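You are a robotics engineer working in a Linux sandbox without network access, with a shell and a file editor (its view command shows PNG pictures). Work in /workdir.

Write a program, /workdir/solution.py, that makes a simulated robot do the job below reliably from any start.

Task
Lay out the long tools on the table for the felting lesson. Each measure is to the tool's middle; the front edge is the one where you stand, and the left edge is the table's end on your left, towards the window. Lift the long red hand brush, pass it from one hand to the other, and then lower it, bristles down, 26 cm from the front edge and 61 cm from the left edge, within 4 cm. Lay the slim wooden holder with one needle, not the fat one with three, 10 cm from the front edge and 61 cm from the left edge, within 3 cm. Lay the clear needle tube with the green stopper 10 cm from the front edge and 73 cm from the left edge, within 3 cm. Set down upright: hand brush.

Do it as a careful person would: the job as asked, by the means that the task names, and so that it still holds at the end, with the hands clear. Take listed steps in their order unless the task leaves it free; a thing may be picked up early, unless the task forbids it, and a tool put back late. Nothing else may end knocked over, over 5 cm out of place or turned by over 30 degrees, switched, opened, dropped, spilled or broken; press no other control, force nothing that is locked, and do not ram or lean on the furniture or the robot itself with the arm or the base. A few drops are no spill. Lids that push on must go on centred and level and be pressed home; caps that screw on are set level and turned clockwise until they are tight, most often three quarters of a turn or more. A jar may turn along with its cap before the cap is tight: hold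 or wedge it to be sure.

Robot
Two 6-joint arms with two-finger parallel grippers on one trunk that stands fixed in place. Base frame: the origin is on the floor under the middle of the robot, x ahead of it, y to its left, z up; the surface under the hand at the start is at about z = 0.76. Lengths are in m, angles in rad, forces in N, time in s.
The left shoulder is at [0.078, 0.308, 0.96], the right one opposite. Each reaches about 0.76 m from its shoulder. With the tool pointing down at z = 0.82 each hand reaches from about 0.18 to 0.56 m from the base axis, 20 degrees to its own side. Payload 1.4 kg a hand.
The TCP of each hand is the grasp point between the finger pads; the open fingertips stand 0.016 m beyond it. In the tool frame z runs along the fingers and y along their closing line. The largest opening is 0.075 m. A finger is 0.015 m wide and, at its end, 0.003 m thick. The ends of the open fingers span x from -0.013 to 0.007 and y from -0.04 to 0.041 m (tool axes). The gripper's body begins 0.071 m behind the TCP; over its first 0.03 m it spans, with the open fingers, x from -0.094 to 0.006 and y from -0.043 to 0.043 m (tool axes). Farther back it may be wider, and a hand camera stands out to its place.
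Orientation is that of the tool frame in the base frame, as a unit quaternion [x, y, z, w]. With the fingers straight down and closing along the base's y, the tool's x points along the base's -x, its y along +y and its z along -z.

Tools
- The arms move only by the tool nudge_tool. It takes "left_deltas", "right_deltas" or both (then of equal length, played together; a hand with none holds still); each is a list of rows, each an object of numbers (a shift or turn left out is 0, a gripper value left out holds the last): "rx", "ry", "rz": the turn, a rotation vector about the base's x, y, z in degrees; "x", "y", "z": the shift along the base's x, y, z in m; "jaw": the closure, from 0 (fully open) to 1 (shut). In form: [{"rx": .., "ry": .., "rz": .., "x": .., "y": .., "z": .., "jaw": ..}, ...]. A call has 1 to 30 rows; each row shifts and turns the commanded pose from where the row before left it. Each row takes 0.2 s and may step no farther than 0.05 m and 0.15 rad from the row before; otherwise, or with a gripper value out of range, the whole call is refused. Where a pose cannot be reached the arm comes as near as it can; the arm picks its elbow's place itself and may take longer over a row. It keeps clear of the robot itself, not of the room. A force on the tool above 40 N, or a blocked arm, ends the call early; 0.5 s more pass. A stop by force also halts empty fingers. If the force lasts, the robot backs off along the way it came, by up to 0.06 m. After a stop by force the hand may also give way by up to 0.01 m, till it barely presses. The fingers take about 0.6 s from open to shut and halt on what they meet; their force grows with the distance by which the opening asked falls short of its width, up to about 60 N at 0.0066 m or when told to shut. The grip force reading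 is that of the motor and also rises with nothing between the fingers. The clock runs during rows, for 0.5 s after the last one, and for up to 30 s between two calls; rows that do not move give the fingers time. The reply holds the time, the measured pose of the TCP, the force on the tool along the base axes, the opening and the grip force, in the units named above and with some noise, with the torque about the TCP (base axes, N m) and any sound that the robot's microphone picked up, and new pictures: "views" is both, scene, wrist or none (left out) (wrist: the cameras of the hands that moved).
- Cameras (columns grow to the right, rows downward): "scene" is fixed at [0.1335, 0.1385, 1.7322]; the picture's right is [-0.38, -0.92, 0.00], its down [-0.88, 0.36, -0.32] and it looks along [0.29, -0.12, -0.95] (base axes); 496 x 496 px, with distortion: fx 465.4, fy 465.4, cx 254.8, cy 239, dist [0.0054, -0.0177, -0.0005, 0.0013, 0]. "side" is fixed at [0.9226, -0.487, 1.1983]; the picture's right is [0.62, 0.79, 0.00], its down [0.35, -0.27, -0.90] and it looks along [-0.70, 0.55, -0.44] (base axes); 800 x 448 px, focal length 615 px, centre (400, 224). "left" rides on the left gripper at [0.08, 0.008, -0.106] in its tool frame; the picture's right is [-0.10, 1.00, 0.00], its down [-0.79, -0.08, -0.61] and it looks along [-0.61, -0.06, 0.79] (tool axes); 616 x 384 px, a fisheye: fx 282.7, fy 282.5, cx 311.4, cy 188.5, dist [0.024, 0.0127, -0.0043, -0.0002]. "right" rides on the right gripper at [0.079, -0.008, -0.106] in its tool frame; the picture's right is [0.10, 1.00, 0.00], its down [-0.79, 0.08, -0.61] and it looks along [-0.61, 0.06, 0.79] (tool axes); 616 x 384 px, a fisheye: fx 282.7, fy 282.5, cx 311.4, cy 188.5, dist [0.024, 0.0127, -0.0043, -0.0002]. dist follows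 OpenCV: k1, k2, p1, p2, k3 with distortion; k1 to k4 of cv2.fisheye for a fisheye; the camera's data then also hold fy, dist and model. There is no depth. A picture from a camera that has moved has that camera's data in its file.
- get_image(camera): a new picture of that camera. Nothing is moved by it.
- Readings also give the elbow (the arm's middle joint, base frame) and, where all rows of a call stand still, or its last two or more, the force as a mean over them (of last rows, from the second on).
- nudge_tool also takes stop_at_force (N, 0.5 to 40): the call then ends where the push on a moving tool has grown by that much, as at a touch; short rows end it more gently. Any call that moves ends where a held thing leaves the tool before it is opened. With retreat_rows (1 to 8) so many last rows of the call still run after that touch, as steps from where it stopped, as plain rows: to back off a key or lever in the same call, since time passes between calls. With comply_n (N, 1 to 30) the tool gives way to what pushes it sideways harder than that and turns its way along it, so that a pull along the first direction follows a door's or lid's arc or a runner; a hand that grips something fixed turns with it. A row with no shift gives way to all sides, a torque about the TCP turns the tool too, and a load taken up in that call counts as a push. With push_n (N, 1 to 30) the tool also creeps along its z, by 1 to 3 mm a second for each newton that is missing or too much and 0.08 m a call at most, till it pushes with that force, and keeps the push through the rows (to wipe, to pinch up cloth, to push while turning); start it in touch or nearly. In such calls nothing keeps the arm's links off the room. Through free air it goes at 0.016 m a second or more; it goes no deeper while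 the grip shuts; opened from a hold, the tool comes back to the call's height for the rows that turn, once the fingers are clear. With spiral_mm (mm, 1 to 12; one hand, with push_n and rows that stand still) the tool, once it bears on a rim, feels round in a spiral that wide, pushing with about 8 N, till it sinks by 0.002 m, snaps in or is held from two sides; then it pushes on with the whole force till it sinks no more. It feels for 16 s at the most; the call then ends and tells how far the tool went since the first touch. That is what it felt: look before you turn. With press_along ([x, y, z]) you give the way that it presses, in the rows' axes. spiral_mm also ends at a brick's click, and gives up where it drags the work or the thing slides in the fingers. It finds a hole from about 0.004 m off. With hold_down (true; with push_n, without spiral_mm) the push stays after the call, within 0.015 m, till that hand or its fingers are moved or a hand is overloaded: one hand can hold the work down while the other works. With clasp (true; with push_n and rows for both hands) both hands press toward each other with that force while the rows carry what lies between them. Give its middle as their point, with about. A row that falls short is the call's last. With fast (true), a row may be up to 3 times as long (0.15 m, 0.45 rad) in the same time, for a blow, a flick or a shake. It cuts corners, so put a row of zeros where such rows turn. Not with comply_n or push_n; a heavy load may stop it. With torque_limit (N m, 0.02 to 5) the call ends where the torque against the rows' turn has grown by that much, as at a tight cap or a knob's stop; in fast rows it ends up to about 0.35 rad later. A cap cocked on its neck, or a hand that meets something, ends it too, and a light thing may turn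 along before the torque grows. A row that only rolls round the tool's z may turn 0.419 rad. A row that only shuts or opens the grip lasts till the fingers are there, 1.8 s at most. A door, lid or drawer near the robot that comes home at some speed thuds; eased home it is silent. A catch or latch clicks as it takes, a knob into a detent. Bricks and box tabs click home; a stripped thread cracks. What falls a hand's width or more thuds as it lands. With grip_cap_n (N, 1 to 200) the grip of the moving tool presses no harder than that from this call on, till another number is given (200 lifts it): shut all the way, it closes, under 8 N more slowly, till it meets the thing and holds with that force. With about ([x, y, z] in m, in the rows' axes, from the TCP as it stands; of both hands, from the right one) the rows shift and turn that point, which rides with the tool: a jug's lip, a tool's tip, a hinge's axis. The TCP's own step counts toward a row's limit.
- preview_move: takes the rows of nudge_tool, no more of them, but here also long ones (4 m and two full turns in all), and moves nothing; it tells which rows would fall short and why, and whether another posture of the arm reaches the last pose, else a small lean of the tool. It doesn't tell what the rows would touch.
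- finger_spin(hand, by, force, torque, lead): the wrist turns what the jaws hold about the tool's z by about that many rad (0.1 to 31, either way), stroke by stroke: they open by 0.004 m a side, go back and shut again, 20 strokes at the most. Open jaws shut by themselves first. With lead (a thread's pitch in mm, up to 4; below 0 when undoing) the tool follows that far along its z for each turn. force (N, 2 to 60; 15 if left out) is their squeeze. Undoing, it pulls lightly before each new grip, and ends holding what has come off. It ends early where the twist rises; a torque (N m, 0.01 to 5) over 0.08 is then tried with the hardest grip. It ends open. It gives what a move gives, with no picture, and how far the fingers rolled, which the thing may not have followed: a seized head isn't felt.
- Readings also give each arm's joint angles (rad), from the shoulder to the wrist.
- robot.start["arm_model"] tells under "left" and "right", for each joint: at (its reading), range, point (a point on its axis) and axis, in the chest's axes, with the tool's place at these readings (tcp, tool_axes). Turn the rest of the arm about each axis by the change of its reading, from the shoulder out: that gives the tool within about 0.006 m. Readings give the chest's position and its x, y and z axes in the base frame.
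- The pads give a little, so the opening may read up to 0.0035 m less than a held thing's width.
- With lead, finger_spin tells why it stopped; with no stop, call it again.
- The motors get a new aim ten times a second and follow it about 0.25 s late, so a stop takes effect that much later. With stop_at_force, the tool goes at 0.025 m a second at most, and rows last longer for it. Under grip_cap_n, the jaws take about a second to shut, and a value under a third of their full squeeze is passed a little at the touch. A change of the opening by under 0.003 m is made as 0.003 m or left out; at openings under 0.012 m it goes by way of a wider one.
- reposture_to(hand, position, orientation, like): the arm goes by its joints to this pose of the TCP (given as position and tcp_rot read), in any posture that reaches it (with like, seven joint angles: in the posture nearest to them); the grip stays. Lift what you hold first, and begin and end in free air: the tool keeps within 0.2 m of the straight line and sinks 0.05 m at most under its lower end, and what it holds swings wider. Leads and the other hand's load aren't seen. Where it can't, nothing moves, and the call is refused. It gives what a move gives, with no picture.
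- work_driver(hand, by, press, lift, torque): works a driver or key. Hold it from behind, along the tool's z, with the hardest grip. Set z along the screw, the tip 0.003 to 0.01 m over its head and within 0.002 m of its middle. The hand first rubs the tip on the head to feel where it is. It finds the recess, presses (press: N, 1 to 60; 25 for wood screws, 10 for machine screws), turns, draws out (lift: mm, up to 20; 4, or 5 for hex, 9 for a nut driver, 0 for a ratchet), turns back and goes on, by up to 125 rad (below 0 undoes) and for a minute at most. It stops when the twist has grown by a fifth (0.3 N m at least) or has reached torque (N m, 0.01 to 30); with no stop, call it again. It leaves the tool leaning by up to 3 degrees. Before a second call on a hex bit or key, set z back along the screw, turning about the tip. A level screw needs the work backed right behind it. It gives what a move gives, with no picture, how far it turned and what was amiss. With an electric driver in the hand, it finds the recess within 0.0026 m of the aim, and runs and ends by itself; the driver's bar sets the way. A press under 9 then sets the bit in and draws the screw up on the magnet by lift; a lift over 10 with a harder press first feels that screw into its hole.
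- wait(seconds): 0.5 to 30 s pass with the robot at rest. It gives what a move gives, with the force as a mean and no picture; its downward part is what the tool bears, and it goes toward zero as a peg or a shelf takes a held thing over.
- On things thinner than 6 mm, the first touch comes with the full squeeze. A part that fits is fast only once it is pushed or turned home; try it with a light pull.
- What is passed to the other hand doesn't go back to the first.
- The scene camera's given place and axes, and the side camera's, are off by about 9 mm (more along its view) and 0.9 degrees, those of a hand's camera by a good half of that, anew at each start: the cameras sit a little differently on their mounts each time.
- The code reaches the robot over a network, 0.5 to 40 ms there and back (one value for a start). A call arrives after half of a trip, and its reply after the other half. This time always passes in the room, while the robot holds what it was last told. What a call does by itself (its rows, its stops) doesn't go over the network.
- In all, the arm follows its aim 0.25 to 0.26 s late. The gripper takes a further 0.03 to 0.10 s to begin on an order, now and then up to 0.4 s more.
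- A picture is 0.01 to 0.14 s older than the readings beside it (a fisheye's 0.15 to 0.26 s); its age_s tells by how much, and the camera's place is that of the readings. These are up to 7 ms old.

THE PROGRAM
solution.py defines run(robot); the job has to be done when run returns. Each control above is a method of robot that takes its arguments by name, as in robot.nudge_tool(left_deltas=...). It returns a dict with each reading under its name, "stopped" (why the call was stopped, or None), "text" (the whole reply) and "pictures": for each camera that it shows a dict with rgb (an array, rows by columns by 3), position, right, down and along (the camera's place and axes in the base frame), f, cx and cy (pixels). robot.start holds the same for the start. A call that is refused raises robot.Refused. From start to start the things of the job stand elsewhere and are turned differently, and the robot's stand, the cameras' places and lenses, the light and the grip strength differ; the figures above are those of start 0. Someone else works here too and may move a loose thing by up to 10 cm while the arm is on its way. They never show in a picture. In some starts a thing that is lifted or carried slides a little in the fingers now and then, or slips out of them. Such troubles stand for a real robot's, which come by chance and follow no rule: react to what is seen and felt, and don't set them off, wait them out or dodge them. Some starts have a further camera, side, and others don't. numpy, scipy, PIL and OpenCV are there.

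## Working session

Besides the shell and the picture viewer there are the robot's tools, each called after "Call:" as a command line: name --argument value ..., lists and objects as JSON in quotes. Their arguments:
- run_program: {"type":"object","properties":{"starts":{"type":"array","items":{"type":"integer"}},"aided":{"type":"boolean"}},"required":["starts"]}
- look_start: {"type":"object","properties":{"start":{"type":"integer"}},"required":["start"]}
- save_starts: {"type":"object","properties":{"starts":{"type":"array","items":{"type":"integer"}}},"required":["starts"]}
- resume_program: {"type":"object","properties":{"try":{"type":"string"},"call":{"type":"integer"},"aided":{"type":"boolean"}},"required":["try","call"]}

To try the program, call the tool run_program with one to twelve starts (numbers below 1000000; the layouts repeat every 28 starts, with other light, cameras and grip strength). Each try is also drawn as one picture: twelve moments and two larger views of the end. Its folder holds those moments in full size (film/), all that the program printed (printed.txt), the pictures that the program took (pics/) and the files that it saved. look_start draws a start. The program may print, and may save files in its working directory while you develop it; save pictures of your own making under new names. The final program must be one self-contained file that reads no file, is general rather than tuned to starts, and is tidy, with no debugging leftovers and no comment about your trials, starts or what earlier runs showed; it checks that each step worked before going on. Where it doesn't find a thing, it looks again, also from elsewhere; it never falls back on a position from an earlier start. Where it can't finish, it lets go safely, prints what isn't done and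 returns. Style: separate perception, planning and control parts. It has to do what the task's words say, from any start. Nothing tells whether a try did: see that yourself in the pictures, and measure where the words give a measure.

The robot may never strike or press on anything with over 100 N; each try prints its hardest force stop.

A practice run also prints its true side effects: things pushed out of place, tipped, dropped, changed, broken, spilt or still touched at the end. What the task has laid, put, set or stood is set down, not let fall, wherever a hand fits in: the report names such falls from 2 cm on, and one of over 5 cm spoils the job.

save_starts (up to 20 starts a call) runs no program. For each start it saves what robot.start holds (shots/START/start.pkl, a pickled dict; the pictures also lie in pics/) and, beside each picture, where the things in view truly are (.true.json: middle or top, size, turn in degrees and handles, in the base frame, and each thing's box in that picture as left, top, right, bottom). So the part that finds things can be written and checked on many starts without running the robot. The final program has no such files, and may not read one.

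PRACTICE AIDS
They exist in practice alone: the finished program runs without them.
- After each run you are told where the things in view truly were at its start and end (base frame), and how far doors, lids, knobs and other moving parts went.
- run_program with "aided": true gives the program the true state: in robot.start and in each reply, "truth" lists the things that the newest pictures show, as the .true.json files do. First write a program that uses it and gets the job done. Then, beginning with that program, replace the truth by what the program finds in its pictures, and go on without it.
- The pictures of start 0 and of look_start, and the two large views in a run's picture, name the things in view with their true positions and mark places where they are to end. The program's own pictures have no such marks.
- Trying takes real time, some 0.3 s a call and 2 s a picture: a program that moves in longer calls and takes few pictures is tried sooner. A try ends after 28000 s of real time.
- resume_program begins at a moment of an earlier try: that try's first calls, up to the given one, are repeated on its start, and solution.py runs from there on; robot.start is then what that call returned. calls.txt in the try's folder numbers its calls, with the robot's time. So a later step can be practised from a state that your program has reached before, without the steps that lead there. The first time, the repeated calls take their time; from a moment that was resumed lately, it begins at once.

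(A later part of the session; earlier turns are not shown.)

View /workdir/runs/041_start959241/film.png

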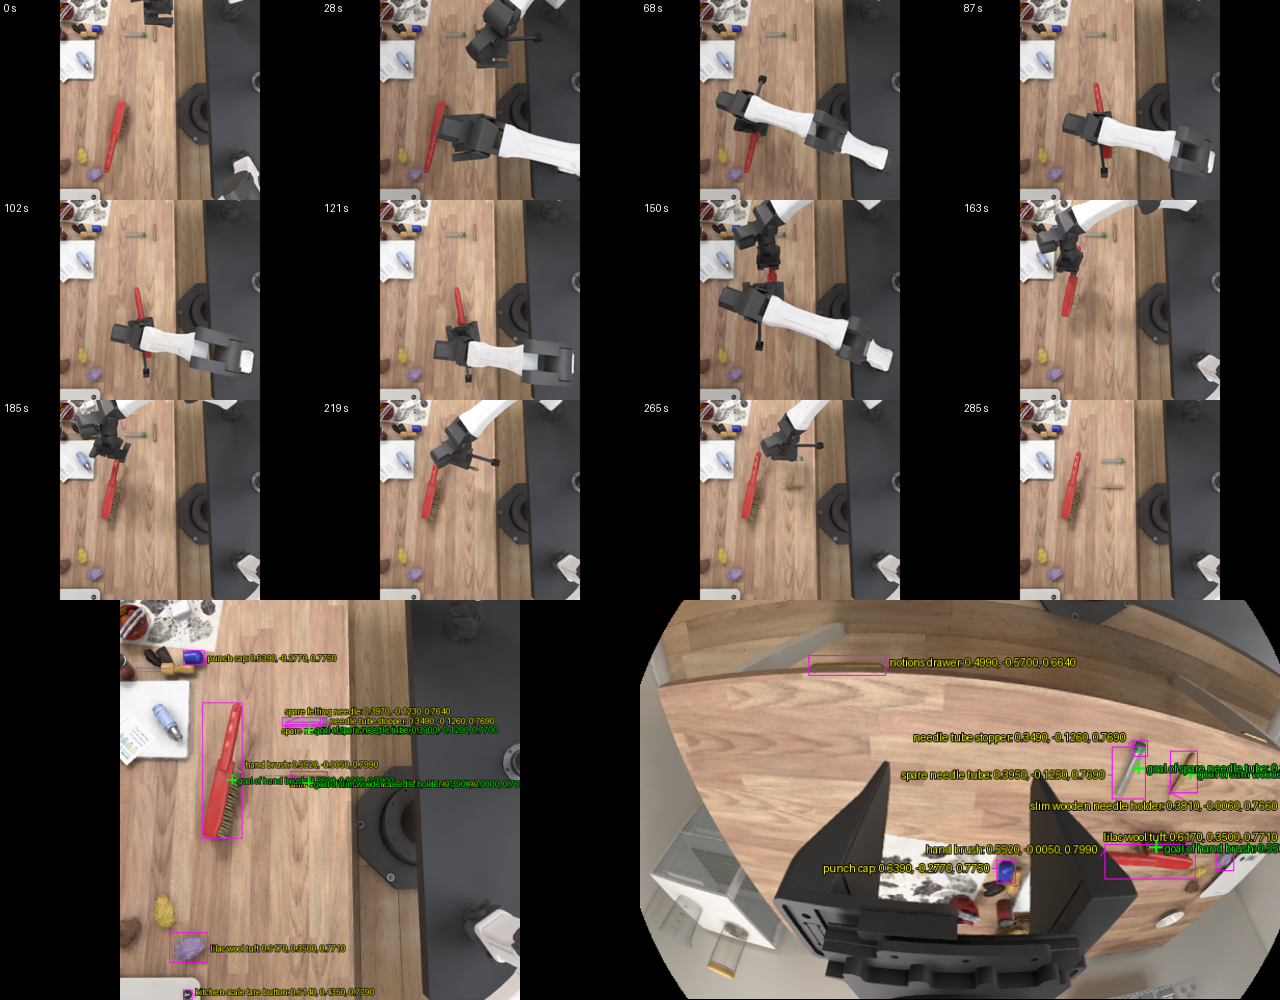

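```bash
cd /workdir && sed -n 620,1190p solution.py
```

```text
    return place @ BRUSH_RESTS[way_of_resting(brush)]


class BrushFinder:
    """Fits the brush's shape to the red outlines, and the bristles, in views of one moment."""

    def __init__(self, views):
        self.views = views
        outlines, bristles, free, hairy = [], [], [], []
        for view in views:
            pixels, against_table, against_bristles = self.outline(view.colours)
            every = max(1, len(pixels) // 160)
            outlines.append(view.lines_through(pixels[::every]))
            free.append(against_table[::every])
            hairy.append(against_bristles[::every])
            olive = np.argwhere(view.colours.olive & grown(view.colours.red, 40))[:, ::-1]
            bristles.append(view.lines_through(olive[::max(20, len(olive) // 60)]))
        self.outlines, self.bristles, self.free, self.hairy = map(
            np.concatenate, (outlines, bristles, free, hairy))

    @staticmethod
    def outline(colours):
        """The red areas' border pixels; which border on nothing nearer; which may on bristles."""
        red = ndimage.binary_fill_holes(grown(shrunk(colours.red, 1), 1))
        beyond = ((colours.brightness > -0.7) & (colours.redness + colours.yellowness > -0.25)
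                  & colours.inside & ~red)
        beyond[:4], beyond[-4:], beyond[:, :4], beyond[:, -4:] = False, False, False, False
        near_bristles = grown(colours.olive, 7)
        pixels, free, hairy = [], [], []
        for axis, way in itertools.product((0, 1), (1, -1)):
            border = red & ~np.roll(red, way, axis)
            pixels.append((np.argwhere(border) - 0.5 * way * np.eye(2)[axis])[:, ::-1])
            free.append(np.roll(beyond, 3 * way, axis)[border])
            hairy.append(near_bristles[border])
        return map(np.concatenate, (pixels, free, hairy))

    def grazing_points(self, brush):
        """The point of each outline ray that lies deepest in the brush, or nearest to it."""
        origins, rays = lines_in(brush, self.outlines)
        offsets = BRUSH_SPINE - origins[:, None]
        reaches = np.einsum("nki,ni->nk", offsets, rays)
        nearest = np.argmin((offsets ** 2).sum(-1) - reaches ** 2, axis=1)
        span = 0.03 / np.maximum(np.hypot(rays[:, 1], rays[:, 2]), 0.25)
        index = np.arange(len(rays))
        reaches = reaches[index, nearest][:, None] + span[:, None] * np.linspace(-1.0, 1.0, 21)
        points = origins[:, None] + reaches[..., None] * rays[:, None]
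        return apply(brush, points[index, np.argmin(brush_distance(points), axis=1)])

    def misses(self, brush, points):
        """How far the outline is off the brush's; it may run inside where something hides that."""
        distances = brush_distance(apply(inverse(brush), points))
        from_below = lines_in(brush, self.outlines)[0][:, 2] < 0.0
        unhidden = self.free & ~(self.hairy & from_below)
        return np.where(unhidden, distances, np.maximum(distances, 0.0))

    def fit(self, guess, doubt, axes, pivot):
        """The pose near the guess that fits best; doubt holds along the given axes, about pivot."""
        def moved(scaled):
            return disturbed(guess, ((scaled * doubt).reshape(2, 3) @ axes.T).ravel(), pivot)

        scaled = np.zeros(6)
        for scale in (0.02, 0.012, 0.008, 0.005, 0.004, 0.003, 0.002, 0.002, 0.0015, 0.0015):
            points = self.grazing_points(moved(scaled))
            now = self.misses(moved(scaled), points)
            rates = np.stack([self.misses(moved(scaled + 0.01 * unit), points) - now
                              for unit in np.eye(6)], 1) / 0.01
            weights = 0.15 / scale ** 2 / (1.0 + (now / scale) ** 2) ** 2
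            normal = rates.T @ (weights[:, None] * rates) + np.eye(6)
            scaled -= np.linalg.solve(normal, rates.T @ (weights * now) + scaled)
        return moved(scaled)

    def score(self, brush):
        """How many points of outline and bristles the pose explains; 0 if it is contradicted."""
        misses = self.misses(brush, self.grazing_points(brush))
        fits = np.exp(-(misses / 0.003) ** 2)
        spine = apply(brush, BRUSH_SPINE)[None]
        on_wood = np.mean([sample(view.colours.wood & ~view.colours.olive, view.project(spine))
                           for view in self.views])
        sound = (fits.sum() > 0.6 * (np.abs(misses) < 0.025).sum() and on_wood < 0.12
                 and fits[self.free].sum() > 25)
        origins, rays = lines_in(brush, self.bristles)
        reaches = (BRISTLE_BOX[:, None] - origins) / rays
        through_bristles = reaches.min(0).max(1) < reaches.max(0).min(1)
        return fits.sum() + through_bristles.sum() if sound else 0.0

    def guesses(self):
        """Poses at rest along the longest red patch of each view."""
        grid = Grid((0.12, -0.7), (0.85, 0.9), 0.004)
        for view, height in itertools.product(self.views, (0.055, 0.018)):
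            points = grid.points(TABLE_Z + height)
            red = sample(view.colours.red, view.project(points)) > 0.5
            labels, count = ndimage.label(grown(red, 4))
            patches = [principal_axis(points[red & (labels == label)][:, :2])
                       for label in range(1, count + 1) if (red & (labels == label)).sum() > 40]
            if patches:
                middle, way, length = max(patches, key=lambda patch: patch[2])
                slack = max(0.28 - length, 0.0) / 2
                for slide, turn, rest in itertools.product(
                        (-slack, 0.0, slack) if slack > 0.02 else (0.0,), (0.0, 180.0),
                        BRUSH_RESTS[:1] if height > 0.05 else BRUSH_RESTS[1:]):
                    yield pose((*(middle + slide * way), TABLE_Z), heading_of(way) + turn) @ rest

    def on_table(self, last=None):
        """The pose of the brush at rest on the table, or None. In doubt it has stayed as it was."""
        if self.free.sum() < 25:
            return None
        best, best_score = None, 0.0
        guesses = [(guess, 1.0) for guess in self.guesses()]
        for guess, favour in guesses + ([] if last is None else [(at_rest(last), 1.08)]):
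            brush = self.fit(guess, STANDING_DOUBT if is_upright(guess) else FALLEN_DOUBT,
                             pose(yaw=heading_of(guess[:, 0]))[:3, :3], apply(guess, BRUSH_PIVOT))
            score = favour * REST_ODDS[way_of_resting(guess)] * self.score(brush)
            if score > best_score:
                best, best_score = brush, score
        return best

    def in_hand(self, expected, grip_point):
        """The pose of the brush that is held at a point, or None."""
        if self.free.sum() < 25:
            return None
        guesses = [expected @ pose((slide, 0.0, 0.0)) for slide in (0.0, -0.025, 0.025)]
        fits = [self.fit(guess, HELD_DOUBT, expected[:3, :3], grip_point) for guess in guesses]
        scores = np.array([self.score(brush) for brush in fits]) * (1.03, 1.0, 1.0)
        return fits[np.argmax(scores)] if scores.max() > 0.0 else None


class RodFinder:
    """Finds the thin tools that lie on the table by how their colour differs from the wood's."""

    def __init__(self, view, table, height):
        self.view, self.grid, self.height = view, table.grid, TABLE_Z + height
        self.plan = Plan(view, self.grid, self.height)
        self.usable = self.plan.seen & table.on_table & (self.plan.sharpness > 0.25)
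        self.wood = self.usable & (sample(view.colours.wood, self.plan.pixels) > 0.5)
        self.green = self.plan.seen & (sample(view.colours.green, self.plan.pixels) > 0.5)
        self.usable &= sample(view.colours.dark | view.colours.red, self.plan.pixels) < 0.2
        yellowness = self.plan.draw(view.colours.yellowness)
        plain = np.abs(yellowness - masked_blur(yellowness, self.wood, 16.0)) < 0.05
        self.yellow = (yellowness - masked_blur(yellowness, self.wood & plain, 16.0)) * self.usable
        overexposed = sample(view.rgb[..., 1] > 245.0, self.plan.pixels)
        self.clarity = self.plan.sharpness * (1.0 - 0.8 * blur(overexposed, 10.0))

    def patches(self, mask, areas):
        """The cells of each patch whose area is in a range."""
        labels, _ = ndimage.label(mask)
        for label, box in enumerate(ndimage.find_objects(labels), 1):
            cells = np.argwhere(labels[box] == label) + [box[0].start, box[1].start]
            if areas[0] < len(cells) * CELL ** 2 < areas[1]:
                yield cells

    def strip(self, image, frame, alongs, acrosses):
        """An image's values on a lattice in a tool's frame."""
        along, across = np.meshgrid(alongs, acrosses, indexing="ij")
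        points = apply(frame, np.stack([along, across, 0.0 * along], -1))
        return sample(image, ((points[..., :2] - self.grid.low) / CELL)[..., ::-1])

    def sighting(self, frame):
        row, column = np.round((frame[:2, 3] - self.grid.low) / CELL).astype(int)
        return frame, ndimage.map_coordinates(self.clarity, [[row], [column]], order=0)[0]

    def holders(self):
        """Sightings (pose, clarity) of a slim wooden handle, with x towards its needle."""
        yellow = self.yellow * ~grown(self.green, 2)
        peaks = ndimage.maximum_filter(blur(yellow, 1.5), 21)
        for cells in self.patches(yellow > np.clip(0.5 * peaks, 0.075, 0.13), (0.0004, 0.003)):
            points = self.grid.place(cells)[:, :2]
            middle, way, length = principal_axis(points)
            along = (points - middle) @ way
            if (along < -0.3 * length).sum() < (along > 0.3 * length).sum():
                way, along = -way, -along
            frame = pose((*(middle + way * (0.049 - length / 2)), self.height), heading_of(way))
            eye = apply(inverse(frame), self.view.camera()[:3, 3])
            slant = eye[2] / np.hypot(eye[1], eye[2])
            width = slant * len(cells) * CELL ** 2 / length
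            flanks = self.strip(self.wood | ~self.usable, frame, np.linspace(-0.04, 0.03, 15),
                                np.array([-1.0, 1.0]) * (0.010 / slant + 0.008))
            whole = self.strip(self.usable, frame, [-0.055, 0.05], [0.0]).min() > 0.5
            if 0.072 < length < 0.118 and 0.006 < width < 0.016 and flanks.mean() > 0.6 and whole:
                yield self.sighting(frame)

    def tubes(self):
        """Sightings (pose, clarity) of a grey tube, with x away from its green stopper."""
        alongs, acrosses = np.linspace(0.018, 0.082, 17), np.linspace(-0.02, 0.02, 21)
        core_less_flanks = (np.abs(acrosses) < 0.007) / 7 - (np.abs(acrosses) > 0.015) / 6
        for cells in self.patches(grown(self.green, 1), (0.00008, 0.0012)):
            stopper = self.grid.place(cells, self.height).mean(0)
            frames = [pose(stopper, yaw) for yaw in range(0, 360, 4)]
            greys = -np.array([self.strip(self.yellow, f, alongs, acrosses) for f in frames])
            contrasts = np.clip(greys, -0.05, 0.15) @ core_less_flanks
            best = int(np.argmax(contrasts.mean(1)))
            frame, clear = frames[best], contrasts[best] > 0.04
            if clear.sum() <= 8:
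                continue
            if self.strip(self.wood, frame, alongs[clear], [-0.02, 0.02]).mean() > 0.5:
                grey = np.maximum(greys[best, clear] - 0.04, 1e-6)
                centres = grey @ acrosses / grey.sum(1)
                slope, offset = np.polyfit([0.0, 0.0, *alongs[clear]], [0.0, 0.0, *centres], 1)
                axis = frame @ pose((0.0, offset, 0.0), np.degrees(np.arctan(slope)))
                yield self.sighting(axis @ pose((0.042, 0.0, 0.0)))


class Eyes:
    """Takes and registers pictures, and keeps where the tools were last seen."""

    def __init__(self, rig):
        self.rig = rig
        self.table = TableMap()
        self.corner = None
        self.places = {}
        self.mounts = {arm: np.zeros(3) for arm in rig.arms}
        self.scene = None
        self.shots = {arm: [] for arm in rig.arms}

    def collect(self):
        """Keeps a picture from each open hand for the map, and a first one of the scene."""
        pictures = self.rig.pictures_from(self.rig.arms)
        for arm in self.rig.arms:
            self.shots[arm].insert(0, (pictures[arm.hand], arm.read))
        self.scene = self.scene or View(self.rig.scene_picture())

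    def make_map(self):
        """Maps the table from the collected pictures; tells whether its corner was found."""
        views = {}
        for arm, shots in self.shots.items():
            self.mounts[arm] = measure_mount([View(*shot) for shot in shots])
            views[arm] = [View(*shot, self.mounts[arm]) for shot in shots]
        self.table = TableMap()
        placed = self.table.build([self.scene, *itertools.chain(*zip(*views.values()))])
        for arm in self.rig.arms:
            for view in reversed(views[arm]):
                arm.calibrate(view)
        self.corner = self.table.find_corner(placed) if len(placed) > 3 else None
        return self.corner is not None

    def look(self, arms, scene=False):
        """New views from hands, whose true poses are measured anew by them, and of the scene."""
        pictures = self.rig.pictures_from(arms)
        views = [View(pictures[arm.hand], arm.read, self.mounts[arm]) for arm in arms]
        for arm, view in zip(arms, views):
            view.error = arm.error()
            self.table.register(view)
            arm.calibrate(view)
        if scene:
            views.append(View(self.rig.scene_picture()))
            views[-1].error = self.scene.error
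        return views

    def find(self, tool, views):
        """Tells whether the views show a tool on the table, and notes its place if so."""
        if tool is BRUSH:
            place = BrushFinder(views).on_table(self.places.get(BRUSH))
        else:
            sightings = [sighting for view in views for sighting in self.rods(tool, view)]
            place = max(sightings, key=lambda sighting: sighting[1])[0] if sightings else None
        if place is not None:
            self.places[tool] = place
        return place is not None

    def forget(self, tool):
        self.places.pop(tool, None)

    def rods(self, tool, view):
        """A view's sightings (pose, worth) of a thin tool; one near the last is worth more."""
        finder = RodFinder(view, self.table, tool.radius)
        for place, clarity in finder.holders() if tool is HOLDER else finder.tubes():
            ray = np.linspace(place[:3, 3], view.camera()[:3, 3], 100)
            brush = self.places.get(BRUSH)
            is_brush = brush is not None and BRUSH.distance(brush, ray).min() < 0.005
            if place[0, 3] < FARTHEST_REACH and not is_brush:
                moved = gap(self.places.get(tool, place), place)[0]
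                yield place, clarity / (1.0 + moved / 0.05)

    def grip_on_brush(self, arm, views):
        """The pose of a hand in the frame of the brush that it holds, or None if unclear."""
        hand = arm.pose()
        brush = BrushFinder(views).in_hand(arm.load_pose(), hand[:3, 3])
        return None if brush is None else inverse(brush) @ hand


# ==================================================================================================
# Planning: the arms' reach
# ==================================================================================================

STRAIGHTEST_ELBOW = 0.5  # a straighter arm sags and shakes
WRIST_MARGIN = 0.35  # near the ends of the fifth joint the wrist has to swing round
LOWEST_WRIST = TABLE_Z + 0.05
TRUNK_EDGE = np.array([0.215, 0.0, 0.96])  # the wrist stays ahead of this or above it


class Kinematics:
    """One arm's joints, solved for many tool poses at a time."""

    def __init__(self, start, hand):
        model = start["arm_model"][hand]
        chest = pose(start["chest position"])
        chest[:3, :3] = np.array(start["chest axes"]).T
        self.used = np.flatnonzero(np.linalg.norm(model["axis"], axis=1) > 0.5)
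        self.home = np.array(model["at"])[self.used]
        self.limits = np.array(model["range"])[self.used]
        self.points = apply(chest, np.array(model["point"])[self.used])
        axes = np.array(model["axis"])[self.used] @ chest[:3, :3].T
        self.axes = axes / np.linalg.norm(axes, axis=1, keepdims=True)
        tool = pose(model["tcp"])
        tool[:3, :3] = Rotation.from_matrix(np.array(model["tool_axes"]).T).as_matrix()
        self.tool = chest @ tool
        self.shoulder = self.points[0]

    def forward(self, angles):
        """The tool poses, and the joints' points and axes, for rows of joint angles."""
        frames = np.tile(np.eye(4), (len(angles), 1, 1))
        points, axes = [], []
        for point, axis, turn in zip(self.points, self.axes, (angles - self.home).T):
            points.append(frames[:, :3, :3] @ point + frames[:, :3, 3])
            axes.append(frames[:, :3, :3] @ axis)
            joint = np.tile(np.eye(4), (len(angles), 1, 1))
            joint[:, :3, :3] = Rotation.from_rotvec(np.outer(turn, axis)).as_matrix()
            joint[:, :3, 3] = point - joint[:, :3, :3] @ point
            frames = frames @ joint
        return frames @ self.tool, np.stack(points, 1), np.stack(axes, 1)

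    def solve(self, targets):
        """Joint angles for the poses, and the least room that they leave (below 0: no reach)."""
        targets = np.reshape(targets, (-1, 4, 4))
        angles = np.tile(self.home, (len(targets), 1))
        for _ in range(25):
            tools, points, axes = self.forward(angles)
            turns = targets[:, :3, :3] @ tools[:, :3, :3].transpose(0, 2, 1)
            misses = np.hstack([targets[:, :3, 3] - tools[:, :3, 3],
                                0.2 * Rotation.from_matrix(turns).as_rotvec()])
            rates = np.concatenate([np.cross(axes, tools[:, None, :3, 3] - points), 0.2 * axes], 2)
            normal = rates @ rates.transpose(0, 2, 1) + 1e-4 * np.eye(6)
            steps = np.linalg.solve(normal, rates @ misses[:, :, None])[:, :, 0]
            angles += np.clip(steps, -0.4, 0.4)
            angles[:, :-1] = np.clip(angles[:, :-1], *self.limits[:-1].T)
        angles[:, -1] = np.radians(wrapped(np.degrees(angles[:, -1])))
        miss = np.linalg.norm(misses, axis=1)
        return angles, np.where(miss < 0.001, self.room_at(angles, points[:, 3:]), -1.0 - miss)

    def room_at(self, angles, wrists):
        """The least of the margins of the joints, and of the wrist from the table and the trunk."""
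        margins = np.minimum(angles - self.limits[:, 0], self.limits[:, 1] - angles)
        return np.min([margins.min(1),
                       margins[:, 4] - WRIST_MARGIN,
                       0.4 * (angles[:, 2] - STRAIGHTEST_ELBOW),
                       10.0 * (wrists[..., 2].min(1) - LOWEST_WRIST),
                       10.0 * (wrists - TRUNK_EDGE)[..., ::2].max(2).min(1)], axis=0)

    def room(self, targets):
        return self.solve(targets)[1]

    def path(self, start, end, pace=1.0):
        """Poses, one for each row, on an eased line between the joint angles of two poses."""
        first, last = self.solve([start, end])[0]

        def poses_at(shares):
            return self.forward(first + np.outer(shares, last - first))[0]

        steps = [gap(*pair) for pair in itertools.pairwise(poses_at(np.linspace(0.0, 1.0, 9)))]
        rows = 8.0 * np.max(np.divide(steps, (0.028, 5.0))) / pace
        phases = np.linspace(0.0, np.pi, int(rows + np.sqrt(rows)) + 2)[1:]
        return list(poses_at((1.0 - np.cos(phases)) / 2))


# ==================================================================================================
# Planning: routes, grips and rests
# ==================================================================================================

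FULLY_OPEN = 0.075
STAND_OFFS = (0.09, 0.045)  # how far back from a grip the hand stops to look
TRANSIT_Z = TABLE_Z + 0.15
LOW_LIFT, HIGH_LIFT, HIGHEST_LIFT = 0.04, 0.10, 0.14
PASSING_LEANS = (22.0, 29.0, 36.0)  # degrees by which two hands on the brush lean apart
TRUNK_FRONT = 0.15
WORK_DEPTH = 0.34  # the strip along the front edge in which the brush may wait
REGRIP, DEAD_END, IMPOSSIBLE = 50.0, 400.0, 1000.0  # costs

# Pairs of poses (left, right) from which the hands overlook the table. They rest at the first.
STANDS = (
    (tool_pose((0.27, 0.46, 1.0), 0.0, 2.0), tool_pose((0.27, -0.40, 1.0), 0.0, 2.0)),
    (tool_pose((0.39, 0.54, 1.0), 0.0, 10.0), tool_pose((0.41, -0.22, 1.0), 0.0, 10.0)),
    (tool_pose((0.36, 0.22, 1.02), 0.0, 12.0), tool_pose((0.28, -0.06, 1.0), 0.0, 5.0)),
    (tool_pose((0.36, 0.42, 0.98), 45.0, 12.0), tool_pose((0.36, -0.34, 0.98), 60.0, 12.0)),
    (tool_pose((0.36, 0.16, 0.98), -60.0, 12.0), tool_pose((0.36, -0.20, 0.98), -45.0, 12.0)),
)

# The gripper's body with its camera, and the end of one finger, in the tool frame.
HAND_BODY = np.vstack([lattice((-0.094, -0.045, -0.10), (0.006, 0.045, -0.071), 0.025),
                       lattice((0.02, -0.025, -0.13), (0.10, 0.025, -0.09), 0.025)])
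FINGER = lattice((-0.008, -0.002, -0.02), (0.007, 0.002, 0.016))


def hand_parts(opening):
    """Points on the gripper's body, followed by points on its open fingers."""
    half = (0.0, opening / 2, 0.0)
    return np.vstack([HAND_BODY, FINGER - half, FINGER + half])


def opening_for(tool, grip):
    """How wide the fingers are opened to come down on a grip, and to leave it."""
    thickness = 2 * tool.radius
    if tool is BRUSH and abs(grip[2, 1]) > 0.7:
        return FULLY_OPEN
    if tool is BRUSH:
        thickness = 0.019 if grip[0, 3] < 0.0 else np.abs(grip[1:3, 1]) @ (0.035, 0.058)
    return min(thickness + 0.027, FULLY_OPEN)


def is_level(hands):
    """Whether hands point sideways rather than down."""
    return hands[..., 2, 2] > -0.6


def backed(hands, distance):
    return hands @ pose((0.0, 0.0, -distance))


def drawn_back(hands):
    """Where open hands are free of what they held. A level one has a finger underneath it."""
    level = is_level(hands)[..., None, None]
    return np.where(level, backed(hands, 0.07), backed(hands, STAND_OFFS[-1]))


def within_reach(arm, goal):
    """A pose in the air, drawn towards the shoulder as far as the arm needs."""
    inward = -pose(yaw=arm.bearing(goal))[:3, 0]
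    choices = [shifted(goal, pull * inward) for pull in np.arange(0.0, 0.15, 0.005)]
    room = arm.kinematics.room([arm.reading_for(choice) for choice in choices])
    return choices[np.argmax(np.minimum(room, 0.06))]


def raised(arm, hand, height):
    """A hand's pose brought up to a height, if it is lower."""
    return within_reach(arm, shifted(hand, max(height - hand[2, 3], 0.0) * UP))


def transit(arm, goal):
    """A route for an empty hand that stays above everything on the table."""
    start = arm.pose()
    distance, angle = gap(start, goal)
    if distance < 0.08 and angle < 20.0:
        return [goal]
    height = TRANSIT_Z + (0.1 if is_level(start) else 0.0)
    return [raised(arm, end, height) for end in (start, goal) if end[2, 3] < height - 0.02] + [goal]


class Options:
    """Poses to choose from, each with the cost of choosing it."""

    def __init__(self, pairs):
        self.poses, self.costs = map(np.array, zip(*pairs))

    @classmethod
    def only(cls, frame):
        return cls([(frame, 0.0)])

    def __add__(self, other):
        return Options([*zip(self.poses, self.costs), *zip(other.poses, other.costs)])


def rod_grips(tool):
    """Grips from above on a thin tool, with the fingertips' lower corner on the table."""
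    grips = []
    for lean, heading, slide in itertools.product((10, 17, 24, 31, 38), (0.0, 180.0),
                                                  (-0.003, -0.022, 0.016)):
        angle = np.radians(lean)
        height = 0.016 * np.cos(angle) + 0.007 * np.sin(angle) - tool.radius
        grips.append((tool_pose((slide, 0.0, height), heading, lean),
                      3.0 * angle + 100.0 * abs(slide + 0.003)))
    return Options(grips)


def brush_grips(points, headings, leans, roll=0.0, cost=0.0):
    """Grips at points of the brush, the first of them best, from above or from a roll around it."""
    return Options((pose(point, roll=roll) @ tool_pose((0.0, 0.0, 0.0), heading, lean),
                    cost + abs(lean - 20.0) / 10.0 + 100.0 * abs(point[0] - points[0][0]))
                   for point, heading, lean in itertools.product(points, headings, leans))


def end_grips(leans):
    """The grips on the standing brush's head and those on its handle, each facing the other end."""
    return (brush_grips([(0.075, 0.0, 0.053)], [180.0], leans),
            brush_grips([(-0.055, 0.0, 0.064)], [0.0], leans))


def grips_on(tool, place):
    """The ways in which one hand can take a tool, as poses of the hand in the tool's frame."""
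    if tool is not BRUSH:
        return rod_grips(tool)
    headings, leans = (0.0, 180.0), (10, 22, 34)
    if is_upright(place):
        head, handle = end_grips(leans)
        others = [(x, 0.0, 0.053 if x > 0.0 else 0.064)
                  for x in (0.02, 0.075, -0.055, 0.12, -0.095)]
        return head + handle + brush_grips(others, headings, leans, cost=8.0)
    if place[2, 2] < -0.7:  # on its back
        return brush_grips([(x, 0.0, 0.02) for x in (0.045, 0.005, 0.11)], headings, leans, 180.0)
    # On its side. The handle is taken facing the head, so that the bristles do not blind the
    # hand's camera while it stands the brush up.
    side = np.sign(place[2, 1])
    handle = [(x, 0.003 * side, 0.062) for x in (-0.04, -0.075)]
    across = [(x, 0.005 * side, 0.029) for x in (0.045, 0.005, 0.11)]
    return (brush_grips(handle, [0.0], leans, -90.0 * side)
            + brush_grips(across, headings, leans, -90.0 * side, cost=8.0))


@dataclass
class Handover:
    """Which hand takes the brush how, and the brush's pose in the air where they meet."""

    giver: "Arm"
    giver_grip: np.ndarray
    meeting: np.ndarray
    taker: "Arm"
    taker_grip: np.ndarray


class Planner:
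    """Chooses hands, grips and rests: within the arms' reach, and clear of the other tools."""

    def __init__(self, corner, places):
        self.corner, self.places = corner, places

    def on_table(self, from_front, from_left, heading=0.0, height=0.0):
        return self.corner @ pose((from_front, -from_left, height), heading)

    def miss(self, tool, places):
        """How far places are from a tool's spot, as a share of what is allowed."""
        off = places[..., :2, 3] - self.on_table(*tool.spot)[:2, 3]
        return np.linalg.norm(off, axis=-1) / tool.tolerance

    def rests_at_spot(self, tool):
        """The brush is best laid along the front edge; the thin tools point away from it."""
        front, left = tool.spot
        height = 0.0 if tool is BRUSH else tool.radius
        rests = []
        for heading, short in itertools.product(range(-180, 180, 10), (0.0, 0.01)):
            off_edge = abs(abs(heading) - 90.0)
            skew = {BRUSH: 1.5 * off_edge, HOLDER: abs(heading), TUBE: 90.0 - off_edge}[tool] / 30.0
            rests.append((self.on_table(front - short, left, heading, height),
                          min(skew ** 2, 5.0 + skew) + 400.0 * short))
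        return Options(rests)

    def rests_nearby(self, roll, step):
        """Poses near the front edge in which the brush, rolled by so much, touches the table."""
        rolled = pose(roll=roll) @ pose(-BRUSH_PIVOT)
        height = -apply(rolled, BRUSH_HEAD_CORNERS)[:, 2].min()
        spots = itertools.product(np.arange(0.14, 0.30, step), np.arange(0.46, 0.77, step),
                                  range(0, 360, 20))
        return Options((self.on_table(front, left, heading, height) @ rolled, 0.0)
                       for front, left, heading in spots
                       if front + 0.15 * abs(np.cos(np.radians(heading))) < WORK_DEPTH)

    @functools.cache
    def interim_rests(self, arm, passed):
        """Where the brush can wait for a new grip, each at the cost of going on from there.

        It is best stood up; else it is laid on its side, or so that it tips onto its side.
        """
        def onward(starts, grips, ends):
            costs = self.moving_costs(arm, BRUSH, starts, grips, ends).min(1)
            return REGRIP + np.minimum(costs, DEAD_END)

        standing, final = self.rests_nearby(0.0, 0.05), self.rests_at_spot(BRUSH)
        head, handle = end_grips(PASSING_LEANS)
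        standing.costs = onward(standing, head + handle, final)
        if not passed:  # its own spot is kept for after the pass
            standing.costs += REGRIP * (self.miss(BRUSH, standing.poses) < 1.6)
        rests = standing
        for side in (1.0, -1.0):
            lying, tipping = (self.rests_nearby(roll * side, 0.1) for roll in (90.0, 120.0))
            lying.costs = onward(lying, grips_on(BRUSH, lying.poses[0]),
```

```bash
cd /workdir && sed -n 1190,1760p solution.py
```

```text
            lying.costs = onward(lying, grips_on(BRUSH, lying.poses[0]),
                                 standing + final if passed else standing)
            tipping.costs = REGRIP + lying.costs
            rests = rests + lying + tipping
        return rests

    def rests_for(self, arm, tool, passed):
        """The kinds of rest for a tool, the best first. The brush is passed before it is laid."""
        if tool is not BRUSH or passed:
            yield self.rests_at_spot(tool)
        if tool is BRUSH:
            yield self.interim_rests(arm, passed)

    def clearance(self, tool, points):
        """The least distance of each set of points from the tools other than this one."""
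        distances = [other.distance(place, points).min(-1)
                     for other, place in self.places.items() if other is not tool]
        return np.min(distances + [np.ones(points.shape[:-2])], axis=0)

    def holding_costs(self, arm, tool, places, grips):
        """The cost of holding a tool at each place (rows) with each grip (columns)."""
        hands = places.poses[:, None] @ grips.poses[None]
        parts = np.array([hand_parts(opening_for(tool, grip)) for grip in grips.poses])
        points = parts @ hands[..., :3, :3].swapaxes(-1, -2) + hands[..., None, :3, 3]
        heights = points[..., 2] - TABLE_Z
        usable = ((heights[..., :len(HAND_BODY)].min(-1) > 0.014) & (heights.min(-1) > -0.004)
                  & (points[..., 0].min(-1) > TRUNK_FRONT) & (hands[..., 2, 2] < 0.03))
        room = np.full(usable.shape, -1.0)
        if usable.any():
            readings = np.array([arm.reading_for(hand) for hand in hands[usable]])
            room[usable] = np.minimum(arm.kinematics.room(readings),
                                      arm.kinematics.room(drawn_back(readings)))
        bulk = np.array([apply(place, lattice(*tool.box)) for place in places.poses])
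        clearance = np.minimum(self.clearance(tool, points), self.clearance(tool, bulk)[:, None])
        strain = np.where(room > 0.0, 10.0 * np.maximum(1.0 - room / 0.2, 0.0) ** 2, IMPOSSIBLE)
        crowding = 20.0 * np.maximum(1.0 - clearance / 0.02, 0.0) ** 2 + 80.0 * (clearance < 0.002)
        crossing = 15.0 * np.maximum(-arm.side * hands[..., 1, 3] - 0.08, 0.0)
        twisting = 5.0 * np.maximum(hands[..., 0, 0], 0.0) + 3.0 * hands[..., 2, 1] ** 2
        return places.costs[:, None] + strain + crowding + crossing + twisting

    def moving_costs(self, arm, tool, starts, grips, ends):
        """The cost of moving a tool from each start (rows) with each grip (columns) to an end."""
        return (self.holding_costs(arm, tool, starts, grips) + grips.costs
                + self.holding_costs(arm, tool, ends, grips).min(0))

    def plan_move(self, arms, tool, owner, taker):
        """The hand and the grip with which to move a tool. Its owner, if any, comes first."""
        here, grips = Options.only(self.places[tool]), grips_on(tool, self.places[tool])
        for team, limit in ([owner] if owner else arms, DEAD_END), (arms, IMPOSSIBLE):
            costs = np.array([np.min([self.moving_costs(arm, tool, here, grips, rests)[0]
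                                      for rests in self.rests_for(arm, tool, arm is taker)], axis=0)
                              for arm in team])
            if costs.min() < limit:
                row, column = np.unravel_index(np.argmin(costs), costs.shape)
                return team[row], grips.poses[column]
        raise Failure(f"the {tool.name} is out of reach")

    def plan_rest(self, arm, passed):
        """The rest that is best for what a hand holds, with the grip as it is now."""
        for rests in self.rests_for(arm, arm.load, passed):
            costs = self.holding_costs(arm, arm.load, rests, Options.only(arm.grip))[:, 0]
            if costs.min() < IMPOSSIBLE:
                return rests.poses[np.argmin(costs)]
        raise Setback(f"the {arm.load.name} cannot be set down with this grip")

    def meetings(self, heading):
        """Poses in the air, between the arms, at which the brush may change hands."""
        choices = itertools.product((0.18, 0.14, 0.10), (0.56, 0.61, 0.66), (0, -15, 15))
        return Options((self.on_table(front, left, heading + skew, HIGH_LIFT),
                        40.0 * (0.18 - front) + abs(skew) / 15.0) for front, left, skew in choices)

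    def plan_handover(self, pairs):
        """The best way to take the standing brush to its spot by a giver and a taker, or None."""
        here, rests = Options.only(self.places[BRUSH]), self.rests_at_spot(BRUSH)
        head, handle = end_grips(PASSING_LEANS)
        best, least = None, IMPOSSIBLE
        for (giver, taker), (given, taken, heading) in itertools.product(
                pairs, ((head, handle, 90.0), (handle, head, -90.0))):
            meetings = self.meetings(giver.side * heading)
            giving = self.moving_costs(giver, BRUSH, meetings, given, here)
            taking = self.moving_costs(taker, BRUSH, meetings, taken, rests)
            costs = giving.min(1) + taking.min(1) - meetings.costs
            row = np.argmin(costs)
            if costs[row] < least:
                least = costs[row]
                best = Handover(giver, given.poses[giving[row].argmin()], meetings.poses[row],
                                taker, taken.poses[taking[row].argmin()])
        return best

    def plan_lift(self, arm, rest):
        """The least height above its rest at which a load clears the table and the other tools."""
        parts = np.vstack([HAND_BODY, apply(inverse(arm.grip), lattice(*arm.load.box))])
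        goal = rest @ arm.grip
        for lift in (HIGH_LIFT,) if arm.load is BRUSH else (LOW_LIFT, HIGH_LIFT):
            start, end = (arm.reading_for(raised(arm, hand, goal[2, 3] + lift))
                          for hand in (arm.pose(), goal))
            swept = np.array([apply(disturbed(hand, arm.error(hand)), parts)
                              for hand in arm.kinematics.path(start, end)])
            if (self.clearance(arm.load, swept).min() > 0.015
                    and swept[..., 2].min() > TABLE_Z + lift / 3):
                return lift
        return HIGHEST_LIFT


# ==================================================================================================
# Control
# ==================================================================================================

ROW_KEYS = ("x", "y", "z", "rx", "ry", "rz")


class Arm:
    """What one arm was told, what it reads, how far that is from the truth, and what it holds."""

    def __init__(self, start, hand):
        self.hand = hand
        self.side = 1.0 if hand == "left" else -1.0
        self.berth = STANDS[0][HANDS.index(hand)]
        self.kinematics = Kinematics(start, hand)
        self.read = self.command = self.reading_in(start)
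        self.width = start[f"{hand}_width"]
        self.first_angles = [float(angle) for angle in start[f"{hand}_joint angles"]]
        self.bias = np.zeros((2, 3))  # the readings' error, in axes that swing with the arm
        self.load = None
        self.grip = None  # the hand's pose in the frame of its load

    def reading_in(self, reply):
        read = pose(reply[f"{self.hand}_position"])
        read[:3, :3] = Rotation.from_quat(reply[f"{self.hand}_tcp_rot"]).as_matrix()
        return read

    def note(self, reply):
        self.read, self.width = self.reading_in(reply), reply[f"{self.hand}_width"]

    def bearing(self, frame):
        return heading_of(frame[:3, 3] - self.kinematics.shoulder)

    def error(self, frame=None):
        swing = pose(yaw=self.bearing(self.read if frame is None else frame))[:3, :3]
        return (self.bias @ swing.T).ravel()

    def calibrate(self, view):
        if view.registered:
            self.bias = view.error.reshape(2, 3) @ pose(yaw=self.bearing(view.read_tool))[:3, :3]

    def pose(self):
        return disturbed(self.read, self.error())

    def reading_for(self, goal):
        return disturbed(goal, -self.error(goal))

    def load_pose(self):
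        return self.pose() @ inverse(self.grip)


class Rig:
    """Moves the arms and fingers, and checks after each call that it went as meant."""

    def __init__(self, robot):
        self.robot = robot
        self.arms = [Arm(robot.start, hand) for hand in HANDS]

    def other(self, arm):
        return self.arms[1 - self.arms.index(arm)]

    def send(self, rows, **options):
        """Plays rows; it is a setback if they are cut short or a load is lost on the way."""
        deltas = {f"{arm.hand}_deltas": rows[arm] for arm in rows}
        try:
            reply = self.robot.nudge_tool(**deltas, **options)
        except self.robot.Refused as refusal:
            for arm in rows:
                arm.command = arm.read
            raise Setback(f"a move was refused: {refusal}") from refusal
        moving = any(row.get(key) for row in itertools.chain(*rows.values()) for key in ROW_KEYS)
        too_far = moving and "out of reach" in reply["text"]
        cut_short = reply["stopped"] or ("out of reach" if too_far else None)
        for arm in self.arms:
            arm.note(reply)
            if cut_short and arm in rows:
                arm.command = arm.read
        for arm in self.arms:
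            if arm.load is not None and not arm.load.widths[0] < arm.width < arm.load.widths[1]:
                tool, arm.load = arm.load, None
                if self.other(arm).load is None:
                    raise Setback(f"the {tool.name} is not in the {arm.hand} hand")
        if cut_short:
            raise Setback(f"a move was cut short: {cut_short}")
        return reply

    def play(self, paths):
        """Leads each arm's command through its poses, one a row."""
        for first in range(0, max(map(len, paths.values())), 30):
            count = min(30, max(map(len, paths.values())) - first)
            rows = {arm: [] for arm in paths}
            for (arm, path), index in itertools.product(paths.items(), range(first, first + count)):
                step = path[min(index, len(path) - 1)]
                change, arm.command = difference(arm.command, step), step
                values = np.concatenate([change[:3], np.degrees(change[3:])])
                rows[arm].append(dict(zip(ROW_KEYS, values.tolist())))
            self.send(rows)

    def move(self, routes):
        """Moves arms, at the same time, through lists of true poses."""
        paths = {}
        for arm, route in routes.items():
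            stops = [arm.command, *map(arm.reading_for, route)]
            paths[arm] = [step for start, end in itertools.pairwise(stops)
                          for step in arm.kinematics.path(start, end, 0.7 if arm.load else 1.0)]
        self.play(paths)

    def roam(self, goals):
        """Takes empty hands to poses in free air, where a hand rests close to its command."""
        self.move({arm: transit(arm, goal) for arm, goal in goals.items()})
        for arm in goals:
            distance, angle = gap(arm.command, arm.read)
            if distance > 0.012 or angle > 2.5:
                arm.command = arm.read

    def withdraw(self, arm):
        """Frees an empty hand that cannot go the planned way: back, up, and then by its joints."""
        for way in [-arm.read[:3, 2]] * 3 + [UP] * 4:
            with contextlib.suppress(Setback):
                self.send({arm: [dict(zip(ROW_KEYS, (0.025 * way).tolist()))]})
        try:
            arm.note(self.robot.reposture_to(
                hand=arm.hand, position=arm.berth[:3, 3].tolist(), like=arm.first_angles,
                orientation=Rotation.from_matrix(arm.berth[:3, :3]).as_quat().tolist()))
        except self.robot.Refused as refusal:
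            raise Setback(f"a move was refused: {refusal}") from refusal
        finally:
            arm.command = arm.read

    def correct(self, arm, change):
        """Adds a change to the command, so that the lag of the soft joints is kept."""
        self.play({arm: arm.kinematics.path(arm.command, disturbed(arm.command, change), 0.5)})

    def settle(self, arm, goal):
        """Brings a hand to a nearby pose by its readings."""
        for _ in range(5):
            distance, angle = gap(arm.pose(), goal)
            if distance < 0.002 and angle < 0.8:
                return
            self.correct(arm, difference(arm.pose(), goal))
        distance, angle = gap(arm.pose(), goal)
        if distance > 0.012 or angle > 6.0:
            raise Setback(f"the {arm.hand} hand does not get where it should")

    def lower(self, arm, goal, patience):
        """Sinks to a pose, or till it is held up; returns the height that is left.

        Close to the pose, so many steps without way count as a touch. Higher up it takes more
        of them, since the joints' friction stalls the hand too.
        """
        self.settle(arm, shifted(goal, 0.02 * UP))
        self.correct(arm, difference(arm.pose(), shifted(goal, 0.007 * UP)))
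        stalls = 0
        while (height := arm.pose()[2, 3] - goal[2, 3]) > 0.0007:
            if stalls >= (patience if height < 0.004 else 5):
                break
            change = 0.4 * difference(arm.pose(), goal)
            change[2] = -np.clip(height, 0.002, 0.003)
            self.correct(arm, change)
            stalls = stalls + 1 if height - (arm.pose()[2, 3] - goal[2, 3]) < 0.0007 else 0
        if stalls or arm.load is not None:
            self.relax(arm, goal)
        return arm.pose()[2, 3] - goal[2, 3]

    def relax(self, arm, goal):
        """Leaves the load to the table, so that the arm does not spring when it lets go."""
        slack = arm.reading_for(goal)
        slack[:3, 3] = arm.read[:3, 3]
        self.play({arm: arm.kinematics.path(arm.command, slack, 0.2)})

    def release(self, arm, width):
        """Opens a little at first, so that the fingers steady the load while it settles."""
        self.open(arm, arm.width + 0.005)
        self.open(arm, width)

    def open(self, arm, width=FULLY_OPEN):
        arm.load = None
        self.send({arm: [{"jaw": 1.0 - width / FULLY_OPEN}]})
        if arm.width < width - 0.006:
            self.send({arm: [{"x": 0.0}] * 4})
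        if arm.width < width - 0.006:
            raise Setback(f"the {arm.hand} hand does not open")

    def shut(self, arm, tool, grip):
        arm.load, arm.grip = tool, grip
        self.send({arm: [{"jaw": 1.0}, {"x": 0.0}, {"x": 0.0}]}, grip_cap_n=tool.squeeze)
        if arm.load is None:
            raise Setback(f"the {arm.hand} hand missed the {tool.name}")

    def pictures_from(self, arms):
        return self.send({arm: [{"x": 0.0}] * 2 for arm in arms}, views="wrist")["pictures"]

    def scene_picture(self):
        return self.robot.get_image(camera="scene")["pictures"]["scene"]


# ==================================================================================================
# The job
# ==================================================================================================

ATTEMPTS = 12
AIMED_MISS, ACCEPTED_MISS = 0.35, 0.7  # shares of a tool's tolerance


class Job:
    """The steps of the task, each followed by a check and begun again if it went wrong."""

    def __init__(self, robot):
        self.rig = Rig(robot)
        self.eyes = Eyes(self.rig)
        self.planner = None
        self.giver = None  # the hand that first lifted the brush
        self.taker = None  # the hand that it was passed to
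        self.lifted = set()  # the tools that were taken and have not been set down since
        self.missed = {}  # where a hand's camera did not see a tool from close by
        self.undone = list(TOOLS)

    def do(self):
        self.survey()
        for _ in range(3):
            for tool in list(self.undone):
                self.see_to(tool)
                self.undone.remove(tool)
            self.inspect()
            if not self.undone:
                return
        raise Failure("the tools do not stay in their places")

    # Looking

    def survey(self):
        """Maps the table, measures its edges and finds the tools."""
        for count, stand in enumerate(STANDS, 1):
            self.take_stand(stand)
            self.eyes.collect()
            if count >= 3 and self.eyes.make_map():
                break
        else:
            raise Failure("the table's edges are not to be seen")
        self.planner = Planner(self.eyes.corner, self.eyes.places)
        self.search(TOOLS)

    def search(self, tools):
        """Looks for tools from where the hands are, and then from one stand after another."""
        for stand in (None, *STANDS):
            if stand is not None:
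                self.take_stand(stand)
            views = self.eyes.look(self.rig.arms, scene=True)
            tools = [tool for tool in tools if not self.eyes.find(tool, views)]
            if not tools:
                return
        for tool in tools:
            self.eyes.forget(tool)

    def inspect(self):
        """Looks at all tools with the hands clear, and notes those that are not in place."""
        self.take_stand(STANDS[0])
        self.search(TOOLS)
        self.undone = [tool for tool in TOOLS if not self.is_laid(tool, ACCEPTED_MISS)]

    def is_laid(self, tool, miss):
        if tool not in self.eyes.places or tool in self.lifted:
            return False
        if tool is BRUSH and (self.taker is None or not is_upright(self.eyes.places[BRUSH])):
            return False
        return self.planner.miss(tool, self.eyes.places[tool]) < miss

    def check_grip(self, arm):
        """Measures anew how the brush sits in a hand."""
        grip = self.eyes.grip_on_brush(arm, self.eyes.look(self.rig.arms, scene=True))
        if grip is not None:
            arm.grip = grip

    # Moving the tools

    def see_to(self, tool):
        """Moves a tool till it is seen to be in its place."""
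        moves = 0
        for attempt in range(ATTEMPTS):
            with self.recovery():
                if attempt > 0 or tool not in self.eyes.places:
                    self.search([tool])
                if tool not in self.eyes.places:
                    raise Failure(f"the {tool.name} is not to be seen")
                if self.is_laid(tool, AIMED_MISS if moves < 2 else ACCEPTED_MISS):
                    return
                if tool is BRUSH:
                    self.move_brush()
                else:
                    self.move(tool)
                moves += 1
        raise Failure(f"the {tool.name} could not be laid")

    def move_brush(self):
        """Lifts, passes and lowers the brush; where it cannot be passed, first makes it ready."""
        if self.taker is None and is_upright(self.eyes.places[BRUSH]):
            givers = self.rig.arms if self.giver is None else [self.giver]
            plan = self.planner.plan_handover([(giver, self.rig.other(giver)) for giver in givers])
            if plan is not None:
                self.pick_up(plan.giver, BRUSH, plan.giver_grip)
                self.hand_over(plan)
                self.set_down(plan.taker)
                return
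        self.move(BRUSH, self.taker or self.giver)

    def move(self, tool, owner=None):
        """Moves a tool with one hand: with the one whose turn it is, if that can do it."""
        arm, grip = self.planner.plan_move(self.rig.arms, tool, owner, self.taker)
        if tool is BRUSH and arm is not self.taker:
            self.taker = None
        self.pick_up(arm, tool, grip)
        self.set_down(arm)

    def pick_up(self, arm, tool, grip):
        """Comes down on a tool in stages, looking at each, and shuts the fingers on it."""
        self.park(self.rig.other(arm))
        for stand_off in STAND_OFFS:
            self.aim(arm, tool, grip, stand_off)
        place = self.eyes.places[tool]
        self.rig.open(arm, opening_for(tool, grip))
        if self.rig.lower(arm, place @ grip, patience=2) > 0.008:
            raise Setback(f"the fingers do not get down beside the {tool.name}")
        # The fingers centre the tool along their closing line; any other miss stays in the grip.
        off = (inverse(place) @ arm.pose())[:3, 3] - grip[:3, 3]
        self.rig.shut(arm, tool, shifted(grip, off - (off @ grip[:3, 1]) * grip[:3, 1]))
        self.lifted.add(tool)
        if tool is BRUSH and self.giver is None:
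            self.giver = arm

    def aim(self, arm, tool, grip, stand_off):
        """Brings a hand in line with a grip, by what its own camera shows."""
        for _ in range(3):
            before = self.eyes.places[tool]
            self.rig.move({arm: transit(arm, within_reach(arm, backed(before @ grip, stand_off)))})
            if not self.eyes.find(tool, self.eyes.look([arm])):
                if tool in self.missed and gap(self.missed[tool], before)[0] < 0.015:
                    return  # a new search found it here again, so only this view fails
                self.missed[tool] = before
                self.eyes.forget(tool)
                raise Setback(f"the {tool.name} is not where it was seen")
            distance, angle = gap(before, self.eyes.places[tool])
            if distance > 0.03 or angle > 20.0:
                raise Setback(f"the {tool.name} lies otherwise than it was seen")
            if distance < 0.012 and angle < 6.0:
                return

    def hand_over(self, plan):
        """Lifts the brush to where the hands meet, and opens the first once the second holds it."""
        giver, taker = plan.giver, plan.taker
        meeting = plan.meeting @ giver.grip
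        self.rig.move({giver: [raised(giver, giver.pose(), meeting[2, 3]), meeting]})
        for stand_off in STAND_OFFS:
            goal = backed(giver.load_pose() @ plan.taker_grip, stand_off)
            self.rig.move({taker: [within_reach(taker, goal)]})
            self.check_grip(giver)
        self.rig.settle(taker, giver.load_pose() @ plan.taker_grip)
        try:
            self.rig.shut(taker, BRUSH, plan.taker_grip)
        finally:
            if taker.load is not None:
                self.taker, giver.load = taker, None
        self.rig.open(giver)
        self.back_off(giver)
        self.check_grip(taker)
        self.park(giver)

    def set_down(self, arm):
        """Carries what a hand holds to its rest, lowers it onto the table and lets go of it."""
        tool = arm.load
        rest = self.planner.plan_rest(arm, self.taker is not None)
        goal = rest @ arm.grip
        height = goal[2, 3] + self.planner.plan_lift(arm, rest)
        above = raised(arm, goal, goal[2, 3] + (0.055 if tool is BRUSH else LOW_LIFT))
        self.rig.move({arm: [raised(arm, arm.pose(), height), raised(arm, goal, height), above]})
        if tool is BRUSH:
            self.check_grip(arm)
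            self.rig.lower(arm, shifted(rest @ arm.grip, -0.003 * UP), patience=2)
        else:
            self.eyes.look([arm])  # measures the hand's true pose anew
            self.rig.lower(arm, shifted(goal, 0.0015 * UP), patience=1)
        self.eyes.places[tool] = rest
        self.leave(arm)

    def set_down_here(self, arm):
        """Lowers what a hand holds straight down, as it is, and lets go of it."""
        points = np.vstack([apply(arm.load_pose(), lattice(*arm.load.box)),
                            apply(arm.pose(), hand_parts(arm.width))])
        self.rig.lower(arm, shifted(arm.pose(), (TABLE_Z - points[:, 2].min()) * UP), patience=2)
        self.eyes.places[arm.load] = arm.load_pose()
        self.leave(arm)

    # Moving the empty hands

    def leave(self, arm):
        self.lifted.discard(arm.load)
        self.rig.release(arm, opening_for(arm.load, arm.grip))
        self.back_off(arm)
        self.rig.open(arm)
        if is_level(arm.pose()):
            self.park(arm)

    def back_off(self, arm):
        route = [drawn_back(arm.pose())]
        if not is_level(arm.pose()):
            route.append(within_reach(arm, backed(arm.pose(), STAND_OFFS[0])))
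        self.rig.move({arm: route})

    def take_stand(self, stand):
        with self.recovery():
            self.rig.roam(dict(zip(self.rig.arms, stand)))

    def park(self, arm):
        if gap(arm.pose(), arm.berth)[0] > 0.03:
            self.rig.roam({arm: arm.berth})

    def clear(self, arm):
        if arm.pose()[2, 3] < TRANSIT_Z + 0.04:
            self.rig.open(arm, min(arm.width + 0.01, FULLY_OPEN))
            self.back_off(arm)
        self.rig.open(arm)
        self.park(arm)

    # Recovering

    @contextlib.contextmanager
    def recovery(self):
        """Ends the steps inside at a setback, with both hands empty and out of the way."""
        try:
            yield
        except Setback as setback:
            print(f"Setback: {setback}.")
            self.let_go()
            if any(arm.load for arm in self.rig.arms):
                raise Failure("a hand cannot set its load down") from setback

    def let_go(self):
        """Takes the empty hands away, and then those that have first to set something down."""
        for arm in sorted(self.rig.arms, key=lambda arm: arm.load is not None):
            for set_down in (self.set_down, self.set_down, self.set_down_here, self.set_down_here):
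                if arm.load is not None:
                    self.attempt(set_down, arm)
            if arm.load is None and not self.attempt(self.clear, arm):
                self.attempt(self.rig.withdraw, arm)

    @staticmethod
    def attempt(step, arm):
        """Tells whether a step with a hand went well."""
        try:
            step(arm)
        except Setback as setback:
            print(f"While clearing the {arm.hand} hand: {setback}.")
            return False
        return True


def run(robot):
    job = Job(robot)
    try:
        job.do()
        print("Done: all three tools were seen in their places.")
    except Failure as failure:
        job.let_go()
        print(f"Stopped: {failure}. Not done: {', '.join(tool.name for tool in job.undone)}.")
```

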